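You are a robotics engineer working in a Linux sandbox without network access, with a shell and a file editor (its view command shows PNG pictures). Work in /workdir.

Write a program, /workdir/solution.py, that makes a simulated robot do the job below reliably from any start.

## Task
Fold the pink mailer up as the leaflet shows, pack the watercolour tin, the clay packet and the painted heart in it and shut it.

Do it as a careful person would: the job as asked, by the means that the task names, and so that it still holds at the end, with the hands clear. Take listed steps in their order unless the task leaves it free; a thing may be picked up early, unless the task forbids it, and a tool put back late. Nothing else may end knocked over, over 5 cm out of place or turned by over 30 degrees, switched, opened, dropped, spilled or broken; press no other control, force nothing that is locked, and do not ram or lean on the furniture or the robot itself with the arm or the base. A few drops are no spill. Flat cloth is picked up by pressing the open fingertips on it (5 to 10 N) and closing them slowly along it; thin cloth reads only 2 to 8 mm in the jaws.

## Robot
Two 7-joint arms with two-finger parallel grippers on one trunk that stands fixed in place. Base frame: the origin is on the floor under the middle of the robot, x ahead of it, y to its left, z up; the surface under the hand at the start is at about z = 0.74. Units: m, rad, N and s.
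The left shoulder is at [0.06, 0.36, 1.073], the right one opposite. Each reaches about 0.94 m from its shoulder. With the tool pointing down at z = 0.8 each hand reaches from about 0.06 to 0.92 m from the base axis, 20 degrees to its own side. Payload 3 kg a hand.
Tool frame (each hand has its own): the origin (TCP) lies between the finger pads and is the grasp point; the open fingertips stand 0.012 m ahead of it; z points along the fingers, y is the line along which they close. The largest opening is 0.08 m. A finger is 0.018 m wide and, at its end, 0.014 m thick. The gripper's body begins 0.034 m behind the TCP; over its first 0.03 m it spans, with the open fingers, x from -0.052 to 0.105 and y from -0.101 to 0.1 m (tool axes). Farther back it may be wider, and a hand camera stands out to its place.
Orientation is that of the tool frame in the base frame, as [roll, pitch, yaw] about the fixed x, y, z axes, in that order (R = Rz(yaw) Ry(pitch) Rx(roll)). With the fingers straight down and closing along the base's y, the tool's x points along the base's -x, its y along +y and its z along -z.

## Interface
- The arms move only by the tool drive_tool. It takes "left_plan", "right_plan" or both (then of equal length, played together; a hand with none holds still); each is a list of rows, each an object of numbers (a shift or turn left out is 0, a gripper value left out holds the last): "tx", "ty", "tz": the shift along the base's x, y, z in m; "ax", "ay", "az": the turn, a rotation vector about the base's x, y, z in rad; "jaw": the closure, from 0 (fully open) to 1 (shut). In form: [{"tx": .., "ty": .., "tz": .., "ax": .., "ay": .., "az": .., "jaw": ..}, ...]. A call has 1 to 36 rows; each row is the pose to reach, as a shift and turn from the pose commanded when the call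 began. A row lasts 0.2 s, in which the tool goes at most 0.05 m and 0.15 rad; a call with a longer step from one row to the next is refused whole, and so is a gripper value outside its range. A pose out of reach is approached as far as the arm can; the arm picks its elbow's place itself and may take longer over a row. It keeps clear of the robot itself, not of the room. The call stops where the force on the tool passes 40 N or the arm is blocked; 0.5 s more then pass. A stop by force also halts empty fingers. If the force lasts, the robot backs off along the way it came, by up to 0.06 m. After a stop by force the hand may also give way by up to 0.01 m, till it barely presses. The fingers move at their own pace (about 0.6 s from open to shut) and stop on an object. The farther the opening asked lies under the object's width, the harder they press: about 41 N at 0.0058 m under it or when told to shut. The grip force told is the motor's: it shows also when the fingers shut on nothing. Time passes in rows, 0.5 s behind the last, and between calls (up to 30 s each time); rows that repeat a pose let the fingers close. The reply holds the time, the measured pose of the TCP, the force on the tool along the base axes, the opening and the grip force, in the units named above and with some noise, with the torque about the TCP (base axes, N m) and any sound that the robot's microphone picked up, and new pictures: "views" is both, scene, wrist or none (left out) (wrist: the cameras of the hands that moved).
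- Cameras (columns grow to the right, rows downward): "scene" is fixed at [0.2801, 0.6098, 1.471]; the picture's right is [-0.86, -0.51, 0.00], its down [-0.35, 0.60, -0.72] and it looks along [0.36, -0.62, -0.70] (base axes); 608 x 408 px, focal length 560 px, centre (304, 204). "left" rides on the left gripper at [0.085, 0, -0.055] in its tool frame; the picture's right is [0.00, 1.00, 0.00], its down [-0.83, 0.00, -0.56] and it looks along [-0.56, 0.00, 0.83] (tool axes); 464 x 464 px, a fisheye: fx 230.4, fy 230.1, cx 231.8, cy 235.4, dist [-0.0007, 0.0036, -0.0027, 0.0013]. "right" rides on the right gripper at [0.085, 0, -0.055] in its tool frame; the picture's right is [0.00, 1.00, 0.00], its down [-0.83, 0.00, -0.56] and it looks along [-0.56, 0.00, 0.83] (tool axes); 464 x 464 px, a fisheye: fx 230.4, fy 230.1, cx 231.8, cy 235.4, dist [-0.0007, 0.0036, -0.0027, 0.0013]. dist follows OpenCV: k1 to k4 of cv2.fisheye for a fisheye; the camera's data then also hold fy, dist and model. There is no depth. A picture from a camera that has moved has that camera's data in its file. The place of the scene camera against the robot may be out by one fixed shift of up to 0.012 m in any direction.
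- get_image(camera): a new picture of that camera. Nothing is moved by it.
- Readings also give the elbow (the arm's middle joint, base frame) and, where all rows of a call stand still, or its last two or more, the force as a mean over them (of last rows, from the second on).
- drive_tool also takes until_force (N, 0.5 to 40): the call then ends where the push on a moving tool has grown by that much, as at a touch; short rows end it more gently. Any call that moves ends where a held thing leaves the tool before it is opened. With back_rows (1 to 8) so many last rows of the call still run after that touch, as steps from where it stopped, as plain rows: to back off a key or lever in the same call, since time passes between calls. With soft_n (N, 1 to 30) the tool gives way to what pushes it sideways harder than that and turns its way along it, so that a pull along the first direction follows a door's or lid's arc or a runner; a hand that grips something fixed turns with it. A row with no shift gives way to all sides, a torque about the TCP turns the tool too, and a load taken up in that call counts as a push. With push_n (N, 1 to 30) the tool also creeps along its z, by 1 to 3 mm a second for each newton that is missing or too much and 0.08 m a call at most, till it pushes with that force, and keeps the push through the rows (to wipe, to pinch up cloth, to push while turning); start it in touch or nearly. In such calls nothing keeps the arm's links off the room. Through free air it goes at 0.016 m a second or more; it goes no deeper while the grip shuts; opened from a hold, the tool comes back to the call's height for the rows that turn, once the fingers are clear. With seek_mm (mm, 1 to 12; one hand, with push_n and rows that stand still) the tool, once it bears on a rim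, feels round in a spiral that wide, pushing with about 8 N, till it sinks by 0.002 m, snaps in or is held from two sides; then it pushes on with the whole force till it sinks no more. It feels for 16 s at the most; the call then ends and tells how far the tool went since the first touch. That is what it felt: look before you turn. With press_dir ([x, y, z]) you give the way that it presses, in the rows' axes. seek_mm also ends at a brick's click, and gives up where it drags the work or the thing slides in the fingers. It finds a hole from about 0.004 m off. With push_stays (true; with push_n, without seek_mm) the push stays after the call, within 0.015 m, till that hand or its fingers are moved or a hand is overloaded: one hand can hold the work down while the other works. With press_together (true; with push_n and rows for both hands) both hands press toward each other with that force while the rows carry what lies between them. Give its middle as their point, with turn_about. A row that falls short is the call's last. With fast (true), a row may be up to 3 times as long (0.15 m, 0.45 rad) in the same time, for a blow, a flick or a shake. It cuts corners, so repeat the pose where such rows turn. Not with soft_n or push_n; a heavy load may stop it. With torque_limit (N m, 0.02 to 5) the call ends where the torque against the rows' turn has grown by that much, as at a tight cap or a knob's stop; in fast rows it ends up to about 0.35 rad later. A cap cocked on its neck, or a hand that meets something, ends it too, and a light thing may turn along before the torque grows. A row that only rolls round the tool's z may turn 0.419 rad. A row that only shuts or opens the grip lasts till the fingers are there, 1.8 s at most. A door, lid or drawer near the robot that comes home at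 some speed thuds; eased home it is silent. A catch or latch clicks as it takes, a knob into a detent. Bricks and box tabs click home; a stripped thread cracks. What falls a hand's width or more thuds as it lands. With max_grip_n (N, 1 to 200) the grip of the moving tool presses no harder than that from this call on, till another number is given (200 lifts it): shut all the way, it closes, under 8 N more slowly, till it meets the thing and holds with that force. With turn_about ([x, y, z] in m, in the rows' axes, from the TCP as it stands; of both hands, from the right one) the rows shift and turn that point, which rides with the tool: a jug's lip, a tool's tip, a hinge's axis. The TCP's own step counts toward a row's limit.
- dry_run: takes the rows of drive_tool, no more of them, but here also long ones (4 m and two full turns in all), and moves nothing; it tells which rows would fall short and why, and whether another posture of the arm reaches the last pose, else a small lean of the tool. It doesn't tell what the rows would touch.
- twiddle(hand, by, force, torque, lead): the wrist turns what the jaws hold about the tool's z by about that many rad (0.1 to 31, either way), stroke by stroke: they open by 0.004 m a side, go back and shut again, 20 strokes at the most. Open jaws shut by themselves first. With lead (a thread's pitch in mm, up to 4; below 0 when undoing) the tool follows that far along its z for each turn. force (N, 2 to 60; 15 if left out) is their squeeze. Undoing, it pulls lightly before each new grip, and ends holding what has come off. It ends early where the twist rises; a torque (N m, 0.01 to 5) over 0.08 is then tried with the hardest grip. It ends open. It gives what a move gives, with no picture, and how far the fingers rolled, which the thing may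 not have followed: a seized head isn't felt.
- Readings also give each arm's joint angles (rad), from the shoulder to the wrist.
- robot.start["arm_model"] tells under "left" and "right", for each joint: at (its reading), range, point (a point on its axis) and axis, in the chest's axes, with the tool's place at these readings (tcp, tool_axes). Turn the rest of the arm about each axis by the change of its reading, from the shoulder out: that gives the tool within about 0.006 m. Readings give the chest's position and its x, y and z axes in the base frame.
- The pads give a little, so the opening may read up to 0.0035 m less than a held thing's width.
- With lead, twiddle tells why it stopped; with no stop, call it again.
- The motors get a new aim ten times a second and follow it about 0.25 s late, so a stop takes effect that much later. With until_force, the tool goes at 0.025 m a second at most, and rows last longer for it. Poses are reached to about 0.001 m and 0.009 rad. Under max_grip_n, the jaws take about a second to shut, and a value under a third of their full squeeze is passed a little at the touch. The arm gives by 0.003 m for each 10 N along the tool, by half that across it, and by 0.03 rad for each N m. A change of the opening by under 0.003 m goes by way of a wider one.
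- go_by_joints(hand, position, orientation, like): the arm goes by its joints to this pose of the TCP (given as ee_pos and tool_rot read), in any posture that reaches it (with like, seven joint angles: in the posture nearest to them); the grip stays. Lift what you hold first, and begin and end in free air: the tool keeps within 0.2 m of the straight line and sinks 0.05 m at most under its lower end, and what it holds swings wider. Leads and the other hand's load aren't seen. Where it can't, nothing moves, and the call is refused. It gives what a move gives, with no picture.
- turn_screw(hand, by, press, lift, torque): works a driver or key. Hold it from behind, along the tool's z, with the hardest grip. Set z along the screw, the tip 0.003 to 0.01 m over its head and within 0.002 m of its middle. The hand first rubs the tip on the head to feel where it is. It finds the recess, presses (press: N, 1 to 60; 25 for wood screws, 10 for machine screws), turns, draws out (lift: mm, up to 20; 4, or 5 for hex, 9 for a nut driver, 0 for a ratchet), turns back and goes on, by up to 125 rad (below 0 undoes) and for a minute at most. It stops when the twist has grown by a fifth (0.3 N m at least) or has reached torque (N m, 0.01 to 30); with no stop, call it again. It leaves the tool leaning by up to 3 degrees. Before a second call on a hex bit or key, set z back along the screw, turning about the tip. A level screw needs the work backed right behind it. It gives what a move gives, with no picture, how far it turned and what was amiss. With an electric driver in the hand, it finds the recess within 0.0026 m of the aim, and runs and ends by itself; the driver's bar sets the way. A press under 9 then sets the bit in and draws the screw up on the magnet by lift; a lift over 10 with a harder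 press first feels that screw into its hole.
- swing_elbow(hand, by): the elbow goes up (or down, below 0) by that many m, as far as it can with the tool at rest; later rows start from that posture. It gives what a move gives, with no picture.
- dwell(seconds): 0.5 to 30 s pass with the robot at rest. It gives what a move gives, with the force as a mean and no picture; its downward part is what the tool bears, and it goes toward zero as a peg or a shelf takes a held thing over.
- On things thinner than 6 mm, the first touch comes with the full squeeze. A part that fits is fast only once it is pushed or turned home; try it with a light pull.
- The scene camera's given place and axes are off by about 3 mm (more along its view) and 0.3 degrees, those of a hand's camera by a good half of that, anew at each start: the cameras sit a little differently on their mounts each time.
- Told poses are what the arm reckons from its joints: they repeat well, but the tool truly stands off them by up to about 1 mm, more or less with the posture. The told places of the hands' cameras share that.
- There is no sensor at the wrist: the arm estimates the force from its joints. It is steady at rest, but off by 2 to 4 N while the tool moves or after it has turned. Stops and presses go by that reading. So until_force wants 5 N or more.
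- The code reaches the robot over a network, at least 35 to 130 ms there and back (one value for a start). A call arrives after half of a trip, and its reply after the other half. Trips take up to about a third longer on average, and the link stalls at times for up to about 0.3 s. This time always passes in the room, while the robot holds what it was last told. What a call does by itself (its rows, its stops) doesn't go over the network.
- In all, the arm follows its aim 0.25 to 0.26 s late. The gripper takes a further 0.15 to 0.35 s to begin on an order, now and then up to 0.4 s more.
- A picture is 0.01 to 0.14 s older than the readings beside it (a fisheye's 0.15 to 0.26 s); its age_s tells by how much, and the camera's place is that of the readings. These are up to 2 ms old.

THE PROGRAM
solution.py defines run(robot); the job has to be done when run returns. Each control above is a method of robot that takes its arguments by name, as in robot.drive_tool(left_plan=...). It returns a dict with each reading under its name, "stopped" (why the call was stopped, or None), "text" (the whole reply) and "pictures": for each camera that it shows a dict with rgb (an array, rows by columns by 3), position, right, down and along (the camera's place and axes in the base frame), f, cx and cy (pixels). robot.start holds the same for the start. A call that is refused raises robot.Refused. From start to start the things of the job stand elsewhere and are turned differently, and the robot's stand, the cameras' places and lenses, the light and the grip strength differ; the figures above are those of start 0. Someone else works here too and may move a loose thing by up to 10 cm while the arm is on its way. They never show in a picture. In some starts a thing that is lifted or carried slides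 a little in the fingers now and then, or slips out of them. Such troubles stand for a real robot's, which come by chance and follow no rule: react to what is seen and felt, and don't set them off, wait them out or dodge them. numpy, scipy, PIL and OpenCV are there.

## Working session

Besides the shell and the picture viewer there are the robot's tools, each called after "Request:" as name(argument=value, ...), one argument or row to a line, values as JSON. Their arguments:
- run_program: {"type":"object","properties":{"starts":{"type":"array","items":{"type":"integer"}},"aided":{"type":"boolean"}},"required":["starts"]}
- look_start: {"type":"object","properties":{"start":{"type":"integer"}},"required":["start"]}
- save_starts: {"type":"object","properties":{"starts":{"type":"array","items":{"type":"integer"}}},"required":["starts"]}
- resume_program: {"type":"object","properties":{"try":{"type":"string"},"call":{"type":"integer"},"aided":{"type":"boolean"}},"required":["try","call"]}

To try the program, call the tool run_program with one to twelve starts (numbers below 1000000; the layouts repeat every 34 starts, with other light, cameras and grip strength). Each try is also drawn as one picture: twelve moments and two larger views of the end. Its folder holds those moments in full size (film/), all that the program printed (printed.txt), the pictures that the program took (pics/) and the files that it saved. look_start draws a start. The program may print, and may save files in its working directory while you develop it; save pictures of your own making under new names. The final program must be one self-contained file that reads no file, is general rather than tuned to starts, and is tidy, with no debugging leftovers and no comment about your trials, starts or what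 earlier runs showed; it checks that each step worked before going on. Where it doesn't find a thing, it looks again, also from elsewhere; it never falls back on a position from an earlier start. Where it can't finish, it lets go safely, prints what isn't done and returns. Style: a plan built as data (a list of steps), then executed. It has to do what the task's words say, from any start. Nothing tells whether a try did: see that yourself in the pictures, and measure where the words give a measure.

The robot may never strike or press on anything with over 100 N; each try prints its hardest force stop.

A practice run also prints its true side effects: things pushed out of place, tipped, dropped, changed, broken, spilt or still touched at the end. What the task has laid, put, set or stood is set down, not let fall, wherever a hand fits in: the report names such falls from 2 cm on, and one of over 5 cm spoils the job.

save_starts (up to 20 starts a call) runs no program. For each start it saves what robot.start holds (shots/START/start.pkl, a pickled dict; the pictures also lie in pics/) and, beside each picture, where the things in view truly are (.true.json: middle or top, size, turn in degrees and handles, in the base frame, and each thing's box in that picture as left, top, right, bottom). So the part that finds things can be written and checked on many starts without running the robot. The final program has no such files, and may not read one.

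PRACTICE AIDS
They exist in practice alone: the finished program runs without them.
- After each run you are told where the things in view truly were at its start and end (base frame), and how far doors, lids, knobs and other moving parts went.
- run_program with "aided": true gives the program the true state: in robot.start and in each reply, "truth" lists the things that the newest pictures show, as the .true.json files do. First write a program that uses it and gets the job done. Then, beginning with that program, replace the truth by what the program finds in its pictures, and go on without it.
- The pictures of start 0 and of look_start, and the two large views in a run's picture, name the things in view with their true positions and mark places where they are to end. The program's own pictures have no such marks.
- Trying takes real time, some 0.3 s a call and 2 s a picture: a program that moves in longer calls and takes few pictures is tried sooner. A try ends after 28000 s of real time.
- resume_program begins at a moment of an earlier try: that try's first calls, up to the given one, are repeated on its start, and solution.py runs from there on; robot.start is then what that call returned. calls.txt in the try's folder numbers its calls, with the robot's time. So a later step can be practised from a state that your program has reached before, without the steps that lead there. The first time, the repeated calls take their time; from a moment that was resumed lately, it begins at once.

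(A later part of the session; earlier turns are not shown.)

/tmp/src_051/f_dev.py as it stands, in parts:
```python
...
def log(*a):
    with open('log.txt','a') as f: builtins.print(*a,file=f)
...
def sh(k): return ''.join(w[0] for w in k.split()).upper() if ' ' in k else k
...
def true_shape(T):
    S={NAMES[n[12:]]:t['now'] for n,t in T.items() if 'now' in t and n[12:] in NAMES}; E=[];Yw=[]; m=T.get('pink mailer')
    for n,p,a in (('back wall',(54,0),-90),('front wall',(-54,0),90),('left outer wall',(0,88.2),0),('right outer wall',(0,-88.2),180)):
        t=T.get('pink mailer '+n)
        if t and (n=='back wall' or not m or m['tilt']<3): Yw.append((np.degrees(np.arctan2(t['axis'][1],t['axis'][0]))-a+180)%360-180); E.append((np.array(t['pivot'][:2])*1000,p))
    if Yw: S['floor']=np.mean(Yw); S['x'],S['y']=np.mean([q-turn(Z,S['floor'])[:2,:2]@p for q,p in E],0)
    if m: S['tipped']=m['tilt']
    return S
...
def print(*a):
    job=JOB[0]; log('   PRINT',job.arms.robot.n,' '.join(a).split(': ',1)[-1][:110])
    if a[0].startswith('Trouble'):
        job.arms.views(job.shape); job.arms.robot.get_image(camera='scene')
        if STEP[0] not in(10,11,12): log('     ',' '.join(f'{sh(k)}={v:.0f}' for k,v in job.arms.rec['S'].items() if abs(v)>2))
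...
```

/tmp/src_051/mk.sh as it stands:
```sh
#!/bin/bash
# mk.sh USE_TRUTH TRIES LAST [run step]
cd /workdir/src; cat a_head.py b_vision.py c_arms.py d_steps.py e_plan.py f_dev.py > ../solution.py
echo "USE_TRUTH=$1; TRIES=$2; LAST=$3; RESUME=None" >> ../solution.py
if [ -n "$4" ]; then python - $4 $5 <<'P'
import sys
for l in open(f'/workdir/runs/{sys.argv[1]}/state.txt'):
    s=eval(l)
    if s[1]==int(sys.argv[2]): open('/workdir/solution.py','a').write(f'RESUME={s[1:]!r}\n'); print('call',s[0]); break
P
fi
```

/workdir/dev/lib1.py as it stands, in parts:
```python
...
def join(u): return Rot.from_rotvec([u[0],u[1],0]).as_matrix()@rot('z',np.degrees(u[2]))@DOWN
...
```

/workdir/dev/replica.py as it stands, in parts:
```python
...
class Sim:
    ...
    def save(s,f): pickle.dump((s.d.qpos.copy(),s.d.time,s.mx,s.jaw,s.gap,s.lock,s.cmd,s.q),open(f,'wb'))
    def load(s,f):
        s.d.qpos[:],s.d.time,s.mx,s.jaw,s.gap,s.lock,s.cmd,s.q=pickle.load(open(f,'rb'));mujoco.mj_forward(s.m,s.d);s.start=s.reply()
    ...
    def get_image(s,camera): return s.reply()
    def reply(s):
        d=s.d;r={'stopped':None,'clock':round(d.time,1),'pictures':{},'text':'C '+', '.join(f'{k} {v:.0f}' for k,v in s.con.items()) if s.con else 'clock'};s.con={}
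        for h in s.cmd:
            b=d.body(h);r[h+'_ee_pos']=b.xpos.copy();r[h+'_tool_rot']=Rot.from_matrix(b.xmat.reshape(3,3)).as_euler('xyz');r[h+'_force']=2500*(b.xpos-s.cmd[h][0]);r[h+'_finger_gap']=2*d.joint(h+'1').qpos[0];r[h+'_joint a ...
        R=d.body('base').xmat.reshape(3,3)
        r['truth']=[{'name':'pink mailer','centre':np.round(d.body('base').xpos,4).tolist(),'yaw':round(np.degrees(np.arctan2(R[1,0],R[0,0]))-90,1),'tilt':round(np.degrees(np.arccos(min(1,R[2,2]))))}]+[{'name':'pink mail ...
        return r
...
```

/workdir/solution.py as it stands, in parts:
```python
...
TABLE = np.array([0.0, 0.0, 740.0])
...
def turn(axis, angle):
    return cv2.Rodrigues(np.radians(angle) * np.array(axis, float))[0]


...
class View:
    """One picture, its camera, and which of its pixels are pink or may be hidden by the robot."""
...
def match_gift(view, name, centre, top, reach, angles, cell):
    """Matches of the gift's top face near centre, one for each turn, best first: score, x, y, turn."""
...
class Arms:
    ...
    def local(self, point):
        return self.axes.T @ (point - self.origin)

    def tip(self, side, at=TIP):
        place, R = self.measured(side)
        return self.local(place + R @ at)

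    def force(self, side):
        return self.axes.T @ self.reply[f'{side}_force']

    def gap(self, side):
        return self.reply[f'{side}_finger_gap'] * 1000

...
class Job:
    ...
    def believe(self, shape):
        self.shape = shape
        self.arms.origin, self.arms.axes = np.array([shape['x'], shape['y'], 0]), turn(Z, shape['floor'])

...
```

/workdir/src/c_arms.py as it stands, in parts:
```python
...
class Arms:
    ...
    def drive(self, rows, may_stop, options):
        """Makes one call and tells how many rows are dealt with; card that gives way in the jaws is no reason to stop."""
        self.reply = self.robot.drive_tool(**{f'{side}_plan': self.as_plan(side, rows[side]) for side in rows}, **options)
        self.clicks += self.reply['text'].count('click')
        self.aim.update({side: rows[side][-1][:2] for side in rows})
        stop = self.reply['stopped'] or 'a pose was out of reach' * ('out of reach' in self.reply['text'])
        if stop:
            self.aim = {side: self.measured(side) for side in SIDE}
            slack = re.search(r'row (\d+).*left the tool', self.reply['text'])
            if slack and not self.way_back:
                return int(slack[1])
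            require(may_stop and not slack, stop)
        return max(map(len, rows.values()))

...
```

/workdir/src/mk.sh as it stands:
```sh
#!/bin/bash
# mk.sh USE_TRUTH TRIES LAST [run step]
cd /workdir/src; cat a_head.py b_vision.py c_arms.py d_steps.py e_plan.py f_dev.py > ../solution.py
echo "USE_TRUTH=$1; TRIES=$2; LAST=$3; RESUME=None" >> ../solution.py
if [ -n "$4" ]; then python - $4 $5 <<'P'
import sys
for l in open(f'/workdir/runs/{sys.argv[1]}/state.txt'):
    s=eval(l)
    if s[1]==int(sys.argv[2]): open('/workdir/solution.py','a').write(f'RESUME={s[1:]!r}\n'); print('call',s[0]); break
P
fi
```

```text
truly, at the start (base frame, m): pink mailer middle [0.638, 0.253, 0.741], turned -86.0 degrees; watercolour tin middle [0.737, -0.113, 0.754], turned -84.0 degrees; pink mailer inside top [0.642, 0.254, 0.743], turned -86.0 degrees; clay packet middle [0.652, -0.116, 0.754], turned -93.0 degrees; painted heart middle [0.567, -0.12, 0.754], turned -78.0 degrees; gift board middle [0.652, -0.116, 0.743], turned -88.0 degrees; pink mailer left front ear middle [0.546, 0.355, 0.741], turned to -0.0 degrees (shut 90.0, open 0.0); pink mailer front wall middle [0.553, 0.247, 0.741], turned to 0.0 degrees (shut 90.0, open 0.0); flower centre middle [0.543, -0.435, 0.747], turned 0.0 degrees; pink mailer left outer wall middle [0.629, 0.373, 0.741], turned to -0.0 degrees (shut 90.0, open 0.0); flower centre middle [0.597, -0.435, 0.747], turned 0.0 degrees; pink mailer left wall top middle [0.627, 0.408, 0.741], turned to 0.0 degrees (shut 90.0, open 0.0); pink mailer left inner wall middle [0.624, 0.442, 0.741], turned to 0.0 degrees (shut 90.0, open 0.0); flower centre middle [0.651, -0.435, 0.747], turned 0.0 degrees; short stem middle [0.547, -0.508, 0.807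], turned -90.0 degrees; tallest stem middle [0.655, -0.508, 0.827], turned -90.0 degrees
truly, at the end (base frame, m): pink mailer middle [0.553, 0.142, 0.741], turned -90.0 degrees; pink mailer right wall top middle [0.552, 0.057, 0.805], turned to 88.4 degrees (shut 90.0, open 0.0); pink mailer left wall top middle [0.553, 0.227, 0.805], turned to 88.9 degrees (shut 90.0, open 0.0); pink mailer left outer wall middle [0.553, 0.231, 0.773], turned to 89.6 degrees (shut 90.0, open 0.0); pink mailer right outer wall middle [0.552, 0.053, 0.773], turned to 89.6 degrees (shut 90.0, open 0.0); pink mailer right inner wall middle [0.552, 0.061, 0.774], turned to 90.9 degrees (shut 90.0, open 0.0); pink mailer left inner wall middle [0.553, 0.223, 0.774], turned to 90.4 degrees (shut 90.0, open 0.0); gift board middle [0.652, -0.116, 0.743], turned -88.0 degrees; pink mailer lid middle [0.553, 0.142, 0.802], turned to 91.3 degrees (shut 90.0, open 0.0); pink mailer front wall middle [0.497, 0.142, 0.773], turned to 86.8 degrees (shut 90.0, open 0.0); pink mailer tuck flap middle [0.501, 0.142, 0.772], turned to 88.2 degrees (shut 90.0, open 0.0); short stem middle [0.547, -0.508, 0.807], turned -90.0 degrees; shortest stem middle [0.601, -0.508, 0.797], turned -90.0 degrees
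truly, parts that move: pink mailer left front ear turns from 90 (shut) to 0 (open) degrees: -0 at the start, -6.7 to 131 on the way, 89.4 at the end; pink mailer front wall turns from 90 (shut) to 0 (open) degrees: 0 at the start, 0 to 139.7 on the way, 86.8 at the end; pink mailer left outer wall turns from 90 (shut) to 0 (open) degrees: -0 at the start, -0 to 90.4 on the way, 89.6 at the end; pink mailer left wall top turns from 90 (shut) to 0 (open) degrees: 0 at the start, -0.5 to 91.2 on the way, 88.9 at the end; pink mailer left inner wall turns from 90 (shut) to 0 (open) degrees: 0 at the start, 0 to 105.5 on the way, 90.4 at the end; pink mailer right front ear turns from 90 (shut) to 0 (open) degrees: -0 at the start, -6.7 to 129.8 on the way, 89.4 at the end; pink mailer left back ear turns from 90 (shut) to 0 (open) degrees: 0 at the start, -1.4 to 125 on the way, 89.5 at the end; pink mailer right inner wall turns from 90 (shut) to 0 (open) degrees: 0 at the start, 0 to 110.9 on the way, 90.9 at the end
The mailer is folded, packed and shut.

start 181: the program ran to its end; ended at 652 s after 318 calls; force stops 0; side effects: none; picture: runs/067_start181/film.png
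truly, at the start (base frame, m): pink mailer middle [0.575, 0.171, 0.741], turned -95.0 degrees; watercolour tin middle [0.696, -0.204, 0.754], turned -78.0 degrees; pink mailer inside top [0.579, 0.171, 0.743], turned -95.0 degrees; clay packet middle [0.611, -0.215, 0.754], turned -87.0 degrees; painted heart middle [0.526, -0.228, 0.754], turned -72.0 degrees; pink mailer left outer wall middle [0.586, 0.29, 0.741], turned to -0.0 degrees (shut 90.0, open 0.0); pink mailer left wall top middle [0.59, 0.325, 0.741], turned to 0.0 degrees (shut 90.0, open 0.0); pink mailer left front ear middle [0.502, 0.287, 0.741], turned to -0.0 degrees (shut 90.0, open 0.0); pink mailer left back ear middle [0.669, 0.271, 0.741], turned to 0.0 degrees (shut 90.0, open 0.0); pink mailer left inner wall middle [0.593, 0.359, 0.741], turned to 0.0 degrees (shut 90.0, open 0.0); pink mailer front wall middle [0.49, 0.179, 0.741], turned to 0.0 degrees (shut 90.0, open 0.0); gift board middle [0.611, -0.215, 0.743], turned -82.0 degrees; pink mailer back wall middle [0.66, 0.163, 0.741], turned to -0.0 degrees (shut 90.0, open 0.0); pink mailer left lid wing middle [0.753, 0.255, 0.741], turned to 0.0 degrees (shut 90.0, open 0.0); pink mailer lid middle [0.744, 0.155, 0.741], turned to -0.0 degrees (shut 90.0, open 0.0); pink mailer right outer wall middle [0.564, 0.052, 0.741], turned to -0.0 degrees (shut 90.0, open 0.0)
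truly, at the end (base frame, m): pink mailer left wall top middle [0.5, 0.251, 0.805], turned to 89.5 degrees (shut 90.0, open 0.0); pink mailer right wall top middle [0.502, 0.08, 0.805], turned to 88.7 degrees (shut 90.0, open 0.0); pink mailer left outer wall middle [0.5, 0.254, 0.773], turned to 89.6 degrees (shut 90.0, open 0.0); pink mailer right outer wall middle [0.502, 0.077, 0.773], turned to 89.6 degrees (shut 90.0, open 0.0); pink mailer left inner wall middle [0.5, 0.247, 0.774], turned to 89.8 degrees (shut 90.0, open 0.0); pink mailer right inner wall middle [0.502, 0.084, 0.774], turned to 90.7 degrees (shut 90.0, open 0.0); pink mailer lid middle [0.501, 0.165, 0.802], turned to 91.3 degrees (shut 90.0, open 0.0); gift board middle [0.611, -0.215, 0.743], turned -82.0 degrees; pink mailer front wall middle [0.445, 0.165, 0.773], turned to 86.4 degrees (shut 90.0, open 0.0); yellow napkin middle [0.858, 0.531, 0.764], its own corners [[0.891, 0.517, 0.744], [0.93, 0.454, 0.751], [0.776, 0.581, 0.741], [0.87, 0.596, 0.74]], 21% lying open
truly, parts that move: pink mailer left outer wall turns from 90 (shut) to 0 (open) degrees: -0 at the start, -0 to 90.4 on the way, 89.6 at the end; pink mailer left wall top turns from 90 (shut) to 0 (open) degrees: 0 at the start, -0.6 to 92.1 on the way, 89.5 at the end; pink mailer left front ear turns from 90 (shut) to 0 (open) degrees: -0 at the start, -6.7 to 129.3 on the way, 89.4 at the end; pink mailer left back ear turns from 90 (shut) to 0 (open) degrees: 0 at the start, -1.4 to 126.7 on the way, 89.5 at the end; pink mailer left inner wall turns from 90 (shut) to 0 (open) degrees: 0 at the start, 0 to 106.8 on the way, 89.8 at the end; pink mailer front wall turns from 90 (shut) to 0 (open) degrees: 0 at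 the start, 0 to 139.7 on the way, 86.4 at the end; pink mailer back wall turns from 90 (shut) to 0 (open) degrees: -0 at the start, -0 to 91.2 on the way, 91.2 at the end; pink mailer left lid wing turns from 90 (shut) to 0 (open) degrees: 0 at the start, -0.4 to 133.3 on the way, 89 at the end
The mailer is folded, packed and shut.

start 182: the program ran to its end; ended at 674 s after 326 calls; force stops 0; side effects: none; picture: runs/067_start182/film.png
truly, at the start (base frame, m): pink mailer middle [0.563, 0.175, 0.741], turned -90.0 degrees; watercolour tin middle [0.652, -0.154, 0.754], turned -84.0 degrees; pink mailer inside top [0.567, 0.175, 0.743], turned -90.0 degrees; clay packet middle [0.567, -0.158, 0.754], turned -93.0 degrees; painted heart middle [0.482, -0.162, 0.754], turned -78.0 degrees; gift board middle [0.567, -0.158, 0.743], turned -88.0 degrees; pink mailer right inner wall middle [0.563, -0.014, 0.741], turned to 0.0 degrees (shut 90.0, open 0.0); pink mailer right wall top middle [0.563, 0.02, 0.741], turned to 0.0 degrees (shut 90.0, open 0.0); pink mailer right outer wall middle [0.563, 0.055, 0.741], turned to -0.0 degrees (shut 90.0, open 0.0); pink mailer right front ear middle [0.479, 0.066, 0.741], turned to -0.0 degrees (shut 90.0, open 0.0); pink mailer left front ear middle [0.479, 0.284, 0.741], turned to -0.0 degrees (shut 90.0, open 0.0); pink mailer left outer wall middle [0.563, 0.295, 0.741], turned to -0.0 degrees (shut 90.0, open 0.0); pink mailer front wall middle [0.478, 0.175, 0.741], turned to 0.0 degrees (shut 90.0, open 0.0); pink mailer left wall top middle [0.563, 0.33, 0.741], turned to 0.0 degrees (shut 90.0, open 0.0); pink mailer left inner wall middle [0.563, 0.364, 0.741], turned to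 0.0 degrees (shut 90.0, open 0.0); pink mailer left back ear middle [0.647, 0.284, 0.741], turned to 0.0 degrees (shut 90.0, open 0.0)
truly, at the end (base frame, m): pink mailer middle [0.486, 0.197, 0.741], turned -87.0 degrees; pink mailer right wall top middle [0.49, 0.111, 0.805], turned to 89.0 degrees (shut 90.0, open 0.0); pink mailer left wall top middle [0.481, 0.282, 0.805], turned to 90.0 degrees (shut 90.0, open 0.0); pink mailer right outer wall middle [0.491, 0.108, 0.773], turned to 89.6 degrees (shut 90.0, open 0.0); pink mailer left outer wall middle [0.481, 0.285, 0.773], turned to 89.6 degrees (shut 90.0, open 0.0); pink mailer right inner wall middle [0.49, 0.115, 0.774], turned to 90.3 degrees (shut 90.0, open 0.0); pink mailer left inner wall middle [0.482, 0.278, 0.774], turned to 89.3 degrees (shut 90.0, open 0.0); gift board middle [0.567, -0.158, 0.743], turned -88.0 degrees; pink mailer lid middle [0.486, 0.197, 0.802], turned to 91.3 degrees (shut 90.0, open 0.0); pink mailer tuck flap middle [0.435, 0.194, 0.772], turned to 88.2 degrees (shut 90.0, open 0.0); pink mailer front wall middle [0.43, 0.194, 0.773], turned to 86.6 degrees (shut 90.0, open 0.0); yellow napkin middle [0.808, 0.581, 0.764], its own corners [[0.841, 0.567, 0.744], [0.88, 0.504, 0.751], [0.726, 0.631, 0.741], [0.82, 0.646, 0.74]], 21% lying open
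truly, parts that move: pink mailer right inner wall turns from 90 (shut) to 0 (open) degrees: 0 at the start, 0 to 110.7 on the way, 90.3 at the end; pink mailer right wall top turns from 90 (shut) to 0 (open) degrees: 0 at the start, -0.6 to 96.9 on the way, 89 at the end; pink mailer right outer wall turns from 90 (shut) to 0 (open) degrees: -0 at the start, -0.1 to 90.4 on the way, 89.6 at the end; pink mailer right front ear turns from 90 (shut) to 0 (open) degrees: -0 at the start, -8.2 to 131.1 on the way, 89.4 at the end; pink mailer left front ear turns from 90 (shut) to 0 (open) degrees: -0 at the start, -8.2 to 126.9 on the way, 89.4 at the end; pink mailer left outer wall turns from 90 (shut) to 0 (open) degrees: -0 at the start, -0.1 to 89.9 on the way, 89.6 at the end; pink mailer front wall turns from 90 (shut) to 0 (open) degrees: 0 at the start, 0 to 140.4 on the way, 86.6 at the end; pink mailer left wall top turns from 90 (shut) to 0 (open) degrees: 0 at the start, -0.5 to 92.2 on the way, 90 at the end
The mailer is folded, packed and shut.
```

```bash
cd /workdir && tail -56 runs/067_start175/calls.txt | tr '\n' ';' | sed 's/drive_tool/d/g'; echo; echo; tail -22 runs/067_start176/calls.txt | tr '\n' ';' | sed 's/drive_tool/d/g'; python - <<'E'
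from PIL import Image, ImageDraw
import glob,os,json
W=300
fs=sorted(glob.glob('runs/067_start175/pics/*.png'))[-10:]
im=Image.new('RGB',(W*5,W*2))
for i,f in enumerate(fs):
    a=Image.open(f).convert('RGB').crop((132,160,332,360)).resize((W,W),Image.LANCZOS)
    ImageDraw.Draw(a).text((4,4),os.path.basename(f)[:-4],fill=(255,255,0))
    im.paste(a,(W*(i//2),W*(i%2)))
im.save('dev/m175.png')
E
```

```text
301 593.1 s get_image;302 593.2 s get_image;303 595.1 s d;304 598.5 s d;305 604.1 s d;306 610.7 s dwell;307 613.4 s d;308 614.5 s d;309 616.5 s go_by_joints;310 617.6 s dwell;311 617.7 s get_image;312 617.8 s get_image;313 620.7 s d;314 624.0 s d;315 626.7 s d;316 629.8 s d;317 631.0 s d;318 632.7 s dwell;319 635.5 s d;320 638.7 s d;321 640.6 s d;322 642.5 s go_by_joints;323 643.6 s dwell;324 643.7 s get_image;325 643.8 s get_image;326 646.5 s d;327 649.7 s d;328 652.0 s d;329 654.6 s d;330 659.0 s d;331 679.6 s dwell;332 681.5 s d;333 683.3 s d;334 684.4 s go_by_joints;335 685.5 s dwell;336 685.6 s get_image;337 685.8 s get_image;338 687.8 s dwell;339 690.5 s d;340 693.3 s d;341 694.3 s d;342 695.5 s go_by_joints;343 696.5 s dwell;344 696.7 s get_image;345 696.8 s get_image;346 699.5 s d;347 702.1 s d;348 703.9 s d;349 706.6 s d;350 711.1 s d;351 731.9 s dwell;352 733.7 s d;353 735.6 s d;354 736.7 s dwell;355 736.8 s get_image;356 737.0 s get_image;

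336 643.8 s get_image;337 643.9 s get_image;338 645.7 s d;339 648.9 s d;340 654.5 s d;341 661.1 s dwell;342 663.7 s d;343 665.1 s d;344 666.2 s dwell;345 666.3 s get_image;346 666.5 s get_image;347 669.4 s d;348 672.5 s d;349 675.0 s d;350 678.1 s d;351 682.5 s d;352 703.1 s dwell;353 704.9 s d;354 706.6 s d;355 707.8 s dwell;356 707.9 s get_image;357 708.0 s get_image;
```

View /workdir/dev/m175.png

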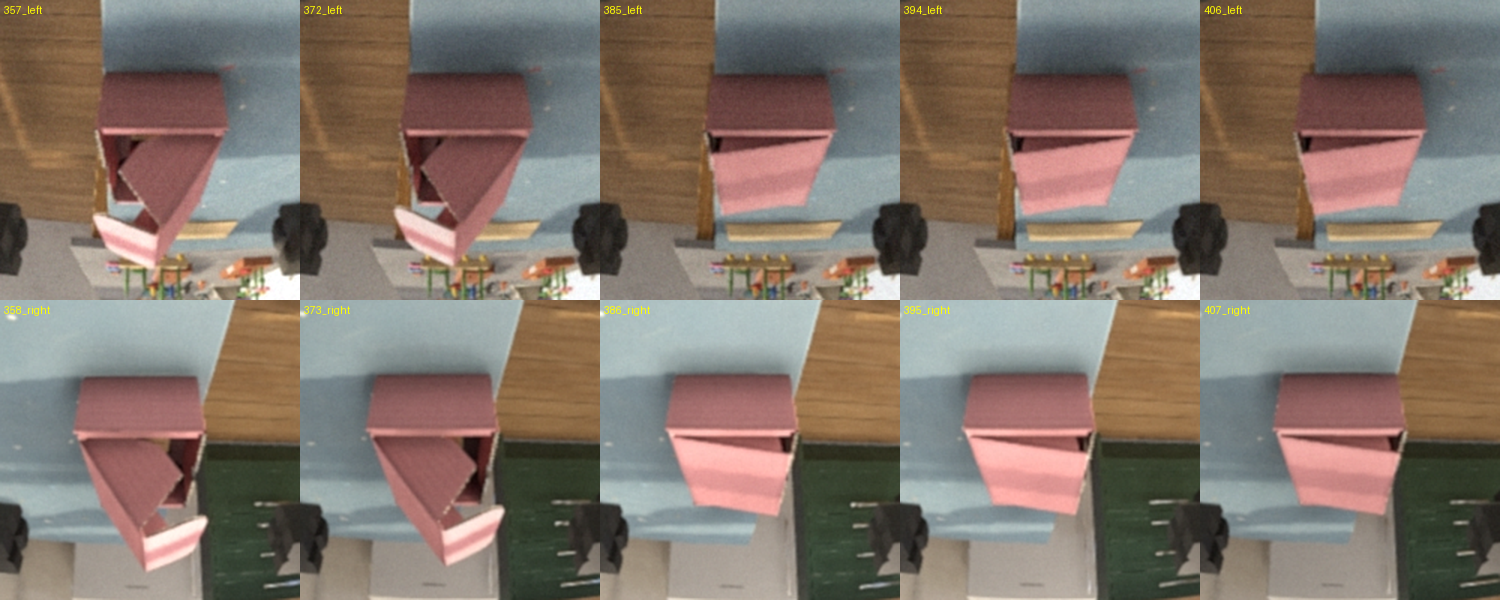

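```bash
cd /workdir && python - <<'E'
from PIL import Image, ImageDraw
import glob,os,json
W=300
s=175
fs=sorted(glob.glob(f'runs/067_start{s}/pics/*_right.png'))
L={int(os.path.basename(f)[:3]) for f in glob.glob(f'runs/067_start{s}/pics/*_left.png')}
solo=[f for f in fs if int(os.path.basename(f)[:3])-1 not in L and int(os.path.basename(f)[:3])>200]
print(len(solo))
im=Image.new('RGB',(W*4,W*3))
for i,f in enumerate(solo[:12]):
    a=Image.open(f).convert('RGB').crop((72,80,392,400)).resize((W,W))
    ImageDraw.Draw(a).text((4,4),f'{s} '+os.path.basename(f)[:3],fill=(255,255,0))
    im.paste(a,(W*(i%4),W*(i//4)))
im.save('dev/m175.png')
E
grep -n "GIFT_SIZES =\|GIFT_HEIGHT =\|SURE =" src/b_vision.py; sed -n '/^def match_gift/,/^def find_gift/p;/^def box_contents/,$p' src/b_vision.py
```

```text
12
261:GIFT_SIZES = {'tin': (44, 70), 'clay': (36, 62), 'heart': (39, 49)}
269:SURE = {'tin': 0.55, 'clay': 0.6, 'heart': 0.8}  # the least score of a true match
def match_gift(view, name, centre, top, reach, angles, cell):
    """Matches of the gift's top face near centre, one for each turn, best first: score, x, y, turn."""
    size, ground, marks = GIFT_LOOKS[name]
    drawn = np.full((size[0] * 4, size[1] * 4, 3), ground, np.float32)
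    for outline, colour in marks:
        cv2.fillPoly(drawn, [np.int32((np.array(outline) * 4 + np.array(size) * 2)[:, ::-1])], colour)
    drawn = cv2.resize(cv2.GaussianBlur(drawn, (0, 0), 4), None, fx=0.25 / cell, fy=0.25 / cell, interpolation=cv2.INTER_AREA)
    pattern = gift_features(name, np.log(drawn + 4), cell)
    pattern -= pattern.mean((0, 1))
    us, vs = [(np.arange(n + 2 * int(reach / cell)) - int(reach / cell) - (n - 1) / 2) * cell for n in pattern.shape[:2]]
    grid = level_grid(us, vs, top)
    matches = []
    for angle in angles:
        R = turn(Z, angle)
        pixels = view.project(grid @ R.T + [*centre, 0])
        tone = sample(view.tone, pixels)
        seen = gift_features(name, tone, cell)
        if name == 'heart':  # its sides are as red as its top: keep what is red at the foot too
            seen = np.minimum(seen, gift_features(name, sample(view.tone, view.project(grid @ R.T + [*centre, -GIFT_HEIGHT])), cell))
        scores = likeness(seen, pattern)
        if name == 'clay':  # it is beige, or bleached by the sun so that only faint print is left
            faded = likeness(seen[..., 1:], pattern[..., 1:], faintest=0.06) * share_of(sample(view.legible, pixels, 1) < 0.5, pattern)
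            scores = np.maximum(scores * share_of(tone[..., 1] - tone[..., 2] > 0.02, pattern), 0.85 * faded)
        _, score, _, (col, row) = cv2.minMaxLoc(scores)
        matches.append((score, *(centre + R[:2, :2] @ (np.array([row, col]) - int(reach / cell)) * cell), angle))
    return sorted(matches, reverse=True)


def ground_under(view, place):
    """The height of what a gift lies on: the wooden board, or the blue table."""
    ring = np.array([[place[0] + 45 * cosd(a), place[1] + 45 * sind(a), BOARD_HEIGHT] for a in range(0, 360, 10)])
    wooden = sample(view.warm, view.project(ring[None])) > np.percentile(view.warm[view.clear > 0], 25) + 0.25
    return BOARD_HEIGHT * (wooden.mean() > 0.55)


def find_gift(view, name, centre, top, reach):
def box_contents(view, origin, axes):
    """The gifts that show in the box, known by colour however they lie, and the range of y that each takes up."""
    xs, ys = np.arange(-44.0, 52), np.arange(-80.0, 81)
    tone = sample(view.tone, view.project(level_grid(xs, ys, 2 * HALF_CARD + GIFT_HEIGHT) @ axes.T + origin))
    hue = np.dstack([tone @ MAGENTA, tone[..., 0] - tone[..., 2]])
    nearest = np.array(list(HUES))[np.argmin([np.linalg.norm(hue - known, axis=2) for known in HUES.values()], axis=0)]
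    contents = {}
    for name in GIFT_SIZES:
        patch = cv2.morphologyEx(np.uint8(nearest == name), cv2.MORPH_OPEN, np.ones((5, 5)))
        patch = cv2.morphologyEx(patch, cv2.MORPH_CLOSE, np.ones((7, 7)))
        for first, _, across, _, area in cv2.connectedComponentsWithStats(patch)[2][1:]:
            if area > 700 and 15 < across < 90:
                contents[name] = (ys[first], ys[first] + across)
    return contents
```

View /workdir/dev/m175.png

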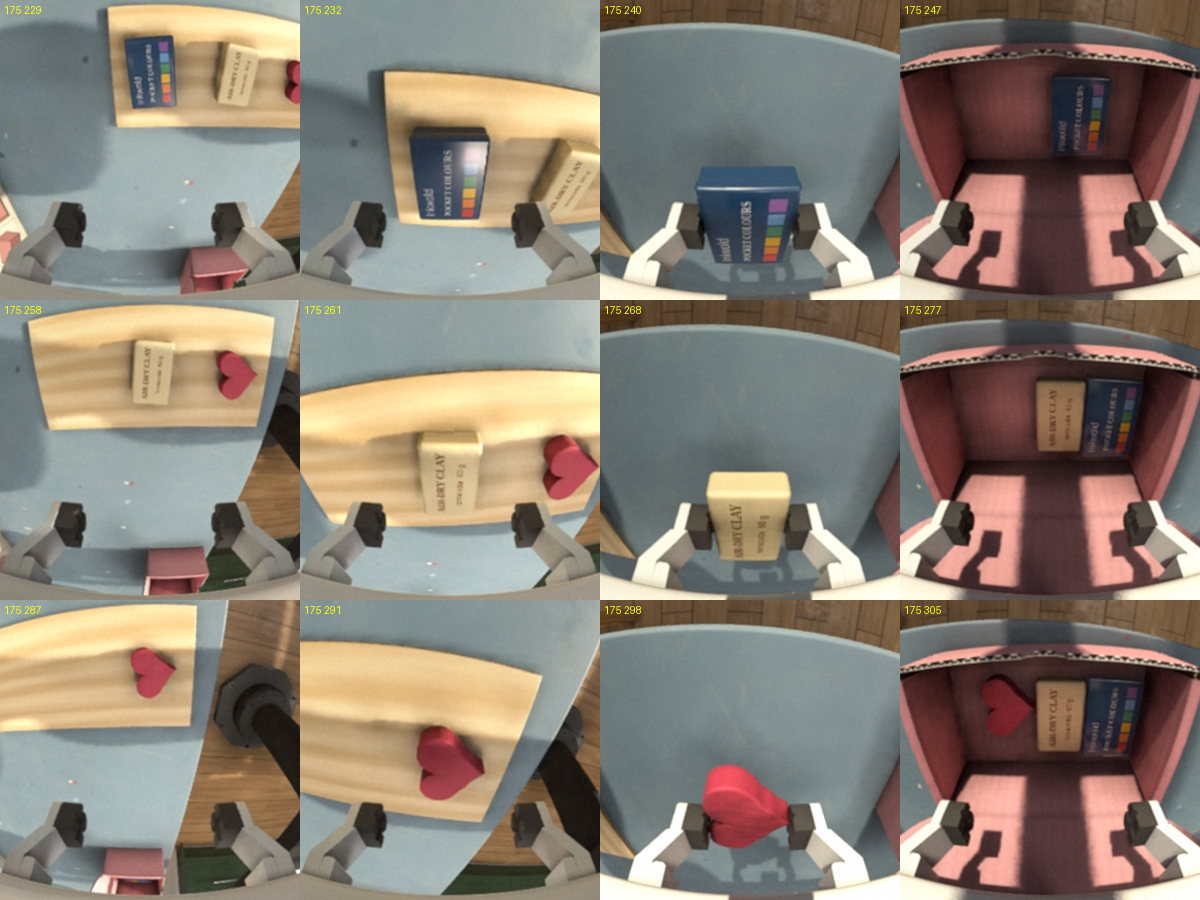

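```bash
cd /workdir && cat > dev/exp.py <<'E'
def PRE(job):
    arms=job.arms; T={}
    for c in ('left','right','scene'): T.update({t['name']:t for t in arms.robot.get_image(camera=c)['truth']})
    S=true_shape(T); log({sh(k):round(float(v),1) for k,v in S.items()})
    job.believe({**job.shape,**S})
    log('tip',arms.tip('right'),'gap',arms.gap('right'),'F',arms.force('right'),arms.reply['right_moment'],arms.reply['right_tool_rot'],arms.reply['right_grasp_force'],arms.reply['right_joint angles'])
    for n,t in T.items():
        if n in('watercolour tin','clay packet','painted heart') or 'tuck' in n or 'wing' in n: log(n,arms.local(np.array(t['centre'])*1000-TABLE),t.get('tilt'),t.get('size'))
    raise SystemExit
E
src/mk.sh 0 1 17; cat dev/exp.py >> solution.py
```

```text
(no output)
```

Request:
resume_program(
  try="067_start175",
  call=330,
  aided=true,
)

```text
start 175: the program ran to its end; ended at 661 s after 4 calls; force stops 0; side effects: gift box lid is still touched; picture: runs/068_start175/film.png
truly, at the start (base frame, m): pink mailer middle [0.608, 0.107, 0.741], turned -88.0 degrees; watercolour tin middle [0.735, -0.303, 0.754], turned -81.0 degrees; pink mailer inside top [0.612, 0.107, 0.743], turned -88.0 degrees; clay packet middle [0.65, -0.31, 0.754], turned -90.0 degrees; painted heart middle [0.565, -0.317, 0.754], turned -75.0 degrees; gift board middle [0.65, -0.31, 0.743], turned -85.0 degrees; pink mailer left back ear middle [0.689, 0.218, 0.741], turned to 0.0 degrees (shut 90.0, open 0.0); flower centre middle [0.597, -0.585, 0.747], turned 0.0 degrees; flower centre middle [0.543, -0.585, 0.747], turned 0.0 degrees; pink mailer back wall middle [0.694, 0.109, 0.741], turned to -0.0 degrees (shut 90.0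, open 0.0); pink mailer left outer wall middle [0.605, 0.227, 0.741], turned to -0.0 degrees (shut 90.0, open 0.0); flower centre middle [0.651, -0.585, 0.747], turned 0.0 degrees; pink mailer left wall top middle [0.604, 0.262, 0.741], turned to 0.0 degrees (shut 90.0, open 0.0); pink mailer left lid wing middle [0.775, 0.212, 0.741], turned to 0.0 degrees (shut 90.0, open 0.0); tallest stem middle [0.655, -0.658, 0.827], turned -90.0 degrees; short stem middle [0.547, -0.658, 0.807], turned -90.0 degrees
truly, at the end (base frame, m): pink mailer middle [0.555, 0.118, 0.741], turned -86.0 degrees; pink mailer lid middle [0.556, 0.119, 0.813], turned to 80.1 degrees (shut 90.0, open 0.0); pink mailer tuck flap middle [0.504, 0.115, 0.793], turned to 97.1 degrees (shut 90.0, open 0.0); pink mailer front wall middle [0.499, 0.114, 0.773], turned to 86.8 degrees (shut 90.0, open 0.0); pink mailer right lid wing middle [0.558, 0.041, 0.79], turned to 88.8 degrees (shut 90.0, open 0.0); pink mailer left lid wing middle [0.546, 0.196, 0.79], turned to 88.8 degrees (shut 90.0, open 0.0); pink mailer right wall top middle [0.562, 0.034, 0.805], turned to 89.3 degrees (shut 90.0, open 0.0); pink mailer left wall top middle [0.548, 0.203, 0.805], turned to 89.8 degrees (shut 90.0, open 0.0); pink mailer back wall middle [0.608, 0.123, 0.773], turned to 91.1 degrees (shut 90.0, open 0.0); pink mailer right inner wall middle [0.561, 0.037, 0.774], turned to 90.0 degrees (shut 90.0, open 0.0); pink mailer right front ear middle [0.53, 0.031, 0.773], turned to 89.4 degrees (shut 90.0, open 0.0); pink mailer right outer wall middle [0.562, 0.03, 0.773], turned to 89.6 degrees (shut 90.0, open 0.0); pink mailer left outer wall middle [0.548, 0.207, 0.773], turned to 89.6 degrees (shut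 90.0, open 0.0); yellow napkin middle [0.908, 0.481, 0.764], its own corners [[0.941, 0.467, 0.744], [0.98, 0.404, 0.751], [0.826, 0.531, 0.741], [0.92, 0.546, 0.74]], 21% lying open
truly, parts that move: pink mailer left back ear turns from 90 (shut) to 0 (open) degrees: 0 at the start, -1.4 to 122.3 on the way, 89.5 at the end; pink mailer back wall turns from 90 (shut) to 0 (open) degrees: -0 at the start, -0 to 91.2 on the way, 91.1 at the end; pink mailer left outer wall turns from 90 (shut) to 0 (open) degrees: -0 at the start, -0 to 89.9 on the way, 89.6 at the end; pink mailer left wall top turns from 90 (shut) to 0 (open) degrees: 0 at the start, -0.5 to 92.2 on the way, 89.8 at the end; pink mailer left lid wing turns from 90 (shut) to 0 (open) degrees: 0 at the start, -0.6 to 124.9 on the way, 88.8 at the end; pink mailer lid turns from 90 (shut) to 0 (open) degrees: -0 at the start, -4.5 to 80.1 on the way, 80.1 at the end; pink mailer left inner wall turns from 90 (shut) to 0 (open) degrees: 0 at the start, 0 to 107.2 on the way, 89.5 at the end; pink mailer left front ear turns from 90 (shut) to 0 (open) degrees: -0 at the start, -6.9 to 126.3 on the way, 89.4 at the end
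```

```bash
cd /workdir && r=runs/$(ls runs | tail -1); cat $r/log.txt; python - $r <<'E'
from PIL import Image
import glob,sys
fs=sorted(glob.glob(sys.argv[1]+'/pics/*.png'))[-3:]
im=Image.new('RGB',(1350,450))
for i,(f,b) in enumerate(zip(fs,((132,160,332,360),(32,32,432,432),(250,100,500,350)))):
    im.paste(Image.open(f).convert('RGB').crop(b).resize((450,450),Image.LANCZOS),(450*i,0))
im.save('dev/m175.png')
E
```

```text
{'lid': 80.1, 'tuck': 97.1, 'front': 86.8, 'RW': 88.8, 'LW': 88.8, 'RT': 89.3, 'LT': 89.8, 'back': 91.1, 'RI': 90.0, 'LI': 89.5, 'RFE': 89.4, 'RO': 89.6, 'LO': 89.6, 'floor': 4.6, 'x': 555.0, 'y': 118.5, 'tipped': 0.0}
tip [-24.7   0.4  72.4] gap 59.8 F [-3.7 -3.4 22.2] [-0.14, -0.59, 0.12] [-3.116, 0.0, -1.485] 0.0 [0.522, 0.716, 0.304, 1.731, -0.325, 0.724, -0.66]
watercolour tin [ 4.5 56.3 11. ] 0 [0.07, 0.044, 0.016]
clay packet [ 2.  12.4 11. ] 0 [0.062, 0.036, 0.016]
painted heart [ -5.4 -30.2  11. ] 0 [0.049, 0.04, 0.016]
pink mailer tuck flap [-51.1   0.6  53. ] None None
pink mailer right lid wing [ -3.2 -77.5  50. ] None None
pink mailer left lid wing [-2.8 78.  50. ] None None
```

View /workdir/dev/m175.png

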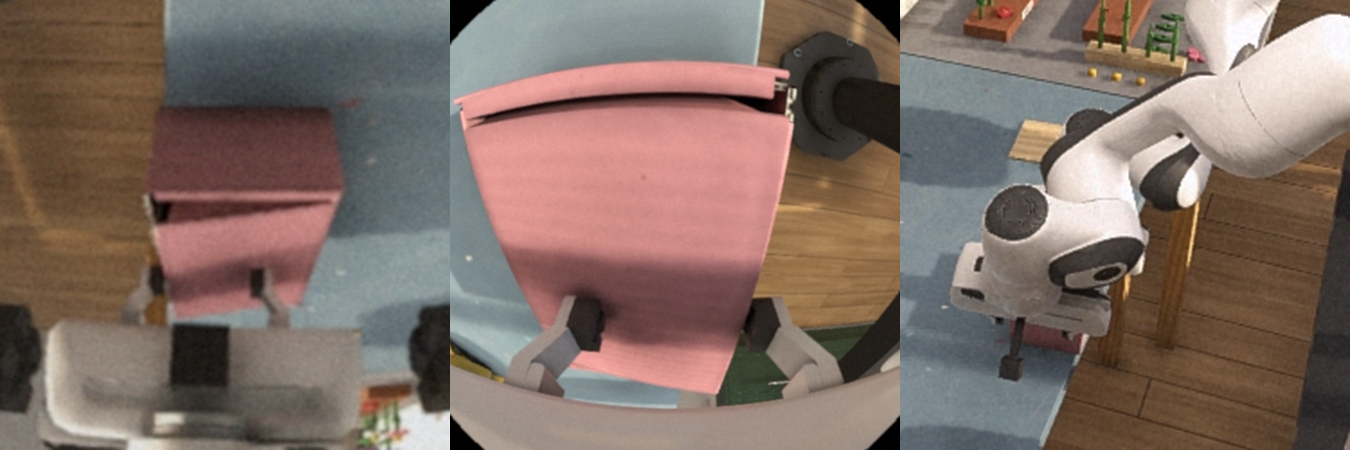

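```bash
cd /workdir && cp dev/final_v2.py solution.py && cat > dev/gy.py <<'E'
import glob,pickle,os,sys,json
import numpy as np
from PIL import Image
sys.path.insert(0,'dev'); import final_v2 as M
for d in sorted(glob.glob('runs/058*')):
    out=[]
    for p in sorted(glob.glob(d+'/v*.pkl')):
        r=pickle.load(open(p,'rb')); S=r['S']
        if r['step']>=11 and 'x' in S and 'watercolour tin' in r['T']:
            c=np.array(r['T']['watercolour tin']['centre'][:2])*1000-[S['x'],S['y']]
            out.append(f"{r['step']}:{(M.turn(M.Z,S['floor'])[:2,:2].T@c)[1]:.0f}")
    print(os.path.basename(d),' '.join(out))
res=[]
for d in sorted(glob.glob('runs/06[167]*')):
    inside=None
    for f in sorted(glob.glob(d+'/pics/*_right.json')):
        c=json.load(open(f))
        if c['along'][0]>0.5 and 0.88<c['position'][2]<0.93: inside=f
    c=json.load(open(inside)); c['rgb']=np.array(Image.open(inside[:-5]+'.png').convert('RGB'))
    v=M.View('right',c,M.FLAT); yaw=np.degrees(np.arctan2(-c['right'][0],c['right'][1])); A=M.turn(M.Z,yaw)
    o=v.eye-A@[10-85,0,0]; s=d[-3:]
    for n,y in (('tin',50),('clay',9),('heart',-30)):
        m=M.match_gift(v,n,(o+A@[0,y,0])[:2],19,14,yaw+np.r_[np.arange(-98,-81,2),np.arange(82,99,2)],0.5)[0]
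        q=A[:2,:2].T@(np.array(m[1:3])-o[:2]); s+=f' {q[1]:.0f}/{(m[3]-yaw)%180-90:.0f}'
    res.append(s)
print(' | '.join(res))
E
python dev/gy.py
```

```text
058_start129 11:25 11:25 11:26 11:51 11:50 12:50 12:50 12:51 12:50 12:50 13:50 14:50 15:51 16:50 17:54
058_start136 11:24 11:24 11:24 11:48 11:49 12:49 12:49 12:49 12:49 12:49 13:49 14:49 15:50 16:49 17:51
058_start137 11:23 11:23 11:24 11:48 11:48 12:48 12:48 12:49 12:48 12:48 13:48 14:49 15:48 16:48 17:49
058_start138 11:24 11:24 11:25 11:50 11:50 12:49 12:49 12:50 12:50 12:50 13:50 14:50 15:50 16:50 17:51
058_start139 11:25 11:25 11:26 11:51 11:52 12:51 12:51 12:52 12:51 12:52 13:52 14:52 15:52 16:52 17:53
058_start140 11:25 11:25 11:25 11:25 11:25 11:25 11:50 11:50 12:50 12:50 12:50 12:51 12:51 13:50 14:51 15:52 16:50 17:52
058_start141 11:24 11:24 11:24 11:50 11:50 12:50 12:50 12:50 12:50 12:50 13:50 14:50 15:49 16:50 17:51
058_start142 11:25 11:26 11:25 11:51 11:52 12:52 12:52 12:51 12:52 12:52 13:51 14:52 15:52 16:51 17:53
058_start143 11:26 11:26 11:26 11:50 11:50 12:50 12:50 12:50 12:50 12:50 13:50 14:50 15:50 16:50 17:51
058_start144 11:24 11:24 11:24 11:50 11:50 12:50 12:50 12:50 12:50 13:50 14:49 15:49 16:50
058_start145 11:25 11:25 11:26 11:51 11:50 12:50 12:50 12:51 12:51 12:50 13:51 14:50 15:50 16:50 17:53
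058_start146 11:26 11:26 11:26 11:50 11:50 12:50 12:50 12:50 12:50 12:50 12:50 12:50 12:51 12:50 12:50 13:51 14:50 15:50 16:50 17:52
147 49/0 7/0 -34/0 | 148 48/0 8/0 -32/0 | 149 50/0 9/0 -32/-2 | 150 51/0 9/0 -32/0 | 151 49/0 8/0 -33/0 | 152 48/0 7/0 -35/-2 | 153 51/0 10/0 -32/0 | 154 50/-2 9/-2 -31/0 | 155 45/0 5/0 -38/0 | 156 48/0 6/0 -35/0 | 157 53/0 12/0 -29/0 | 158 49/0 8/0 -32/0 | 159 50/0 10/0 -30/-2 | 160 48/0 7/0 -34/2 | 161 48/0 8/0 -32/0 | 162 49/0 7/0 -33/0 | 163 48/0 8/0 -31/0 | 164 49/0 8/0 -34/0 | 165 52/0 10/0 -31/-2 | 166 49/0 8/0 -32/0 | 167 49/0 10/0 -30/0 | 168 50/0 8/0 -32/0 | 169 47/0 7/0 -34/0 | 170 48/0 9/0 -31/0 | 171 45/0 4/0 -37/-2 | 172 52/0 10/0 -30/0 | 173 50/0 8/0 -32/0 | 174 48/0 6/0 -35/-2 | 175 50/0 9/0 -32/0 | 176 48/0 7/0 -32/-2 | 177 51/0 10/0 -32/-2 | 178 50/0 9/0 -31/0 | 179 50/0 8/0 -33/-2 | 180 50/0 8/0 -32/0 | 181 47/0 4/0 -37/-2 | 182 51/0 9/0 -33/0
```

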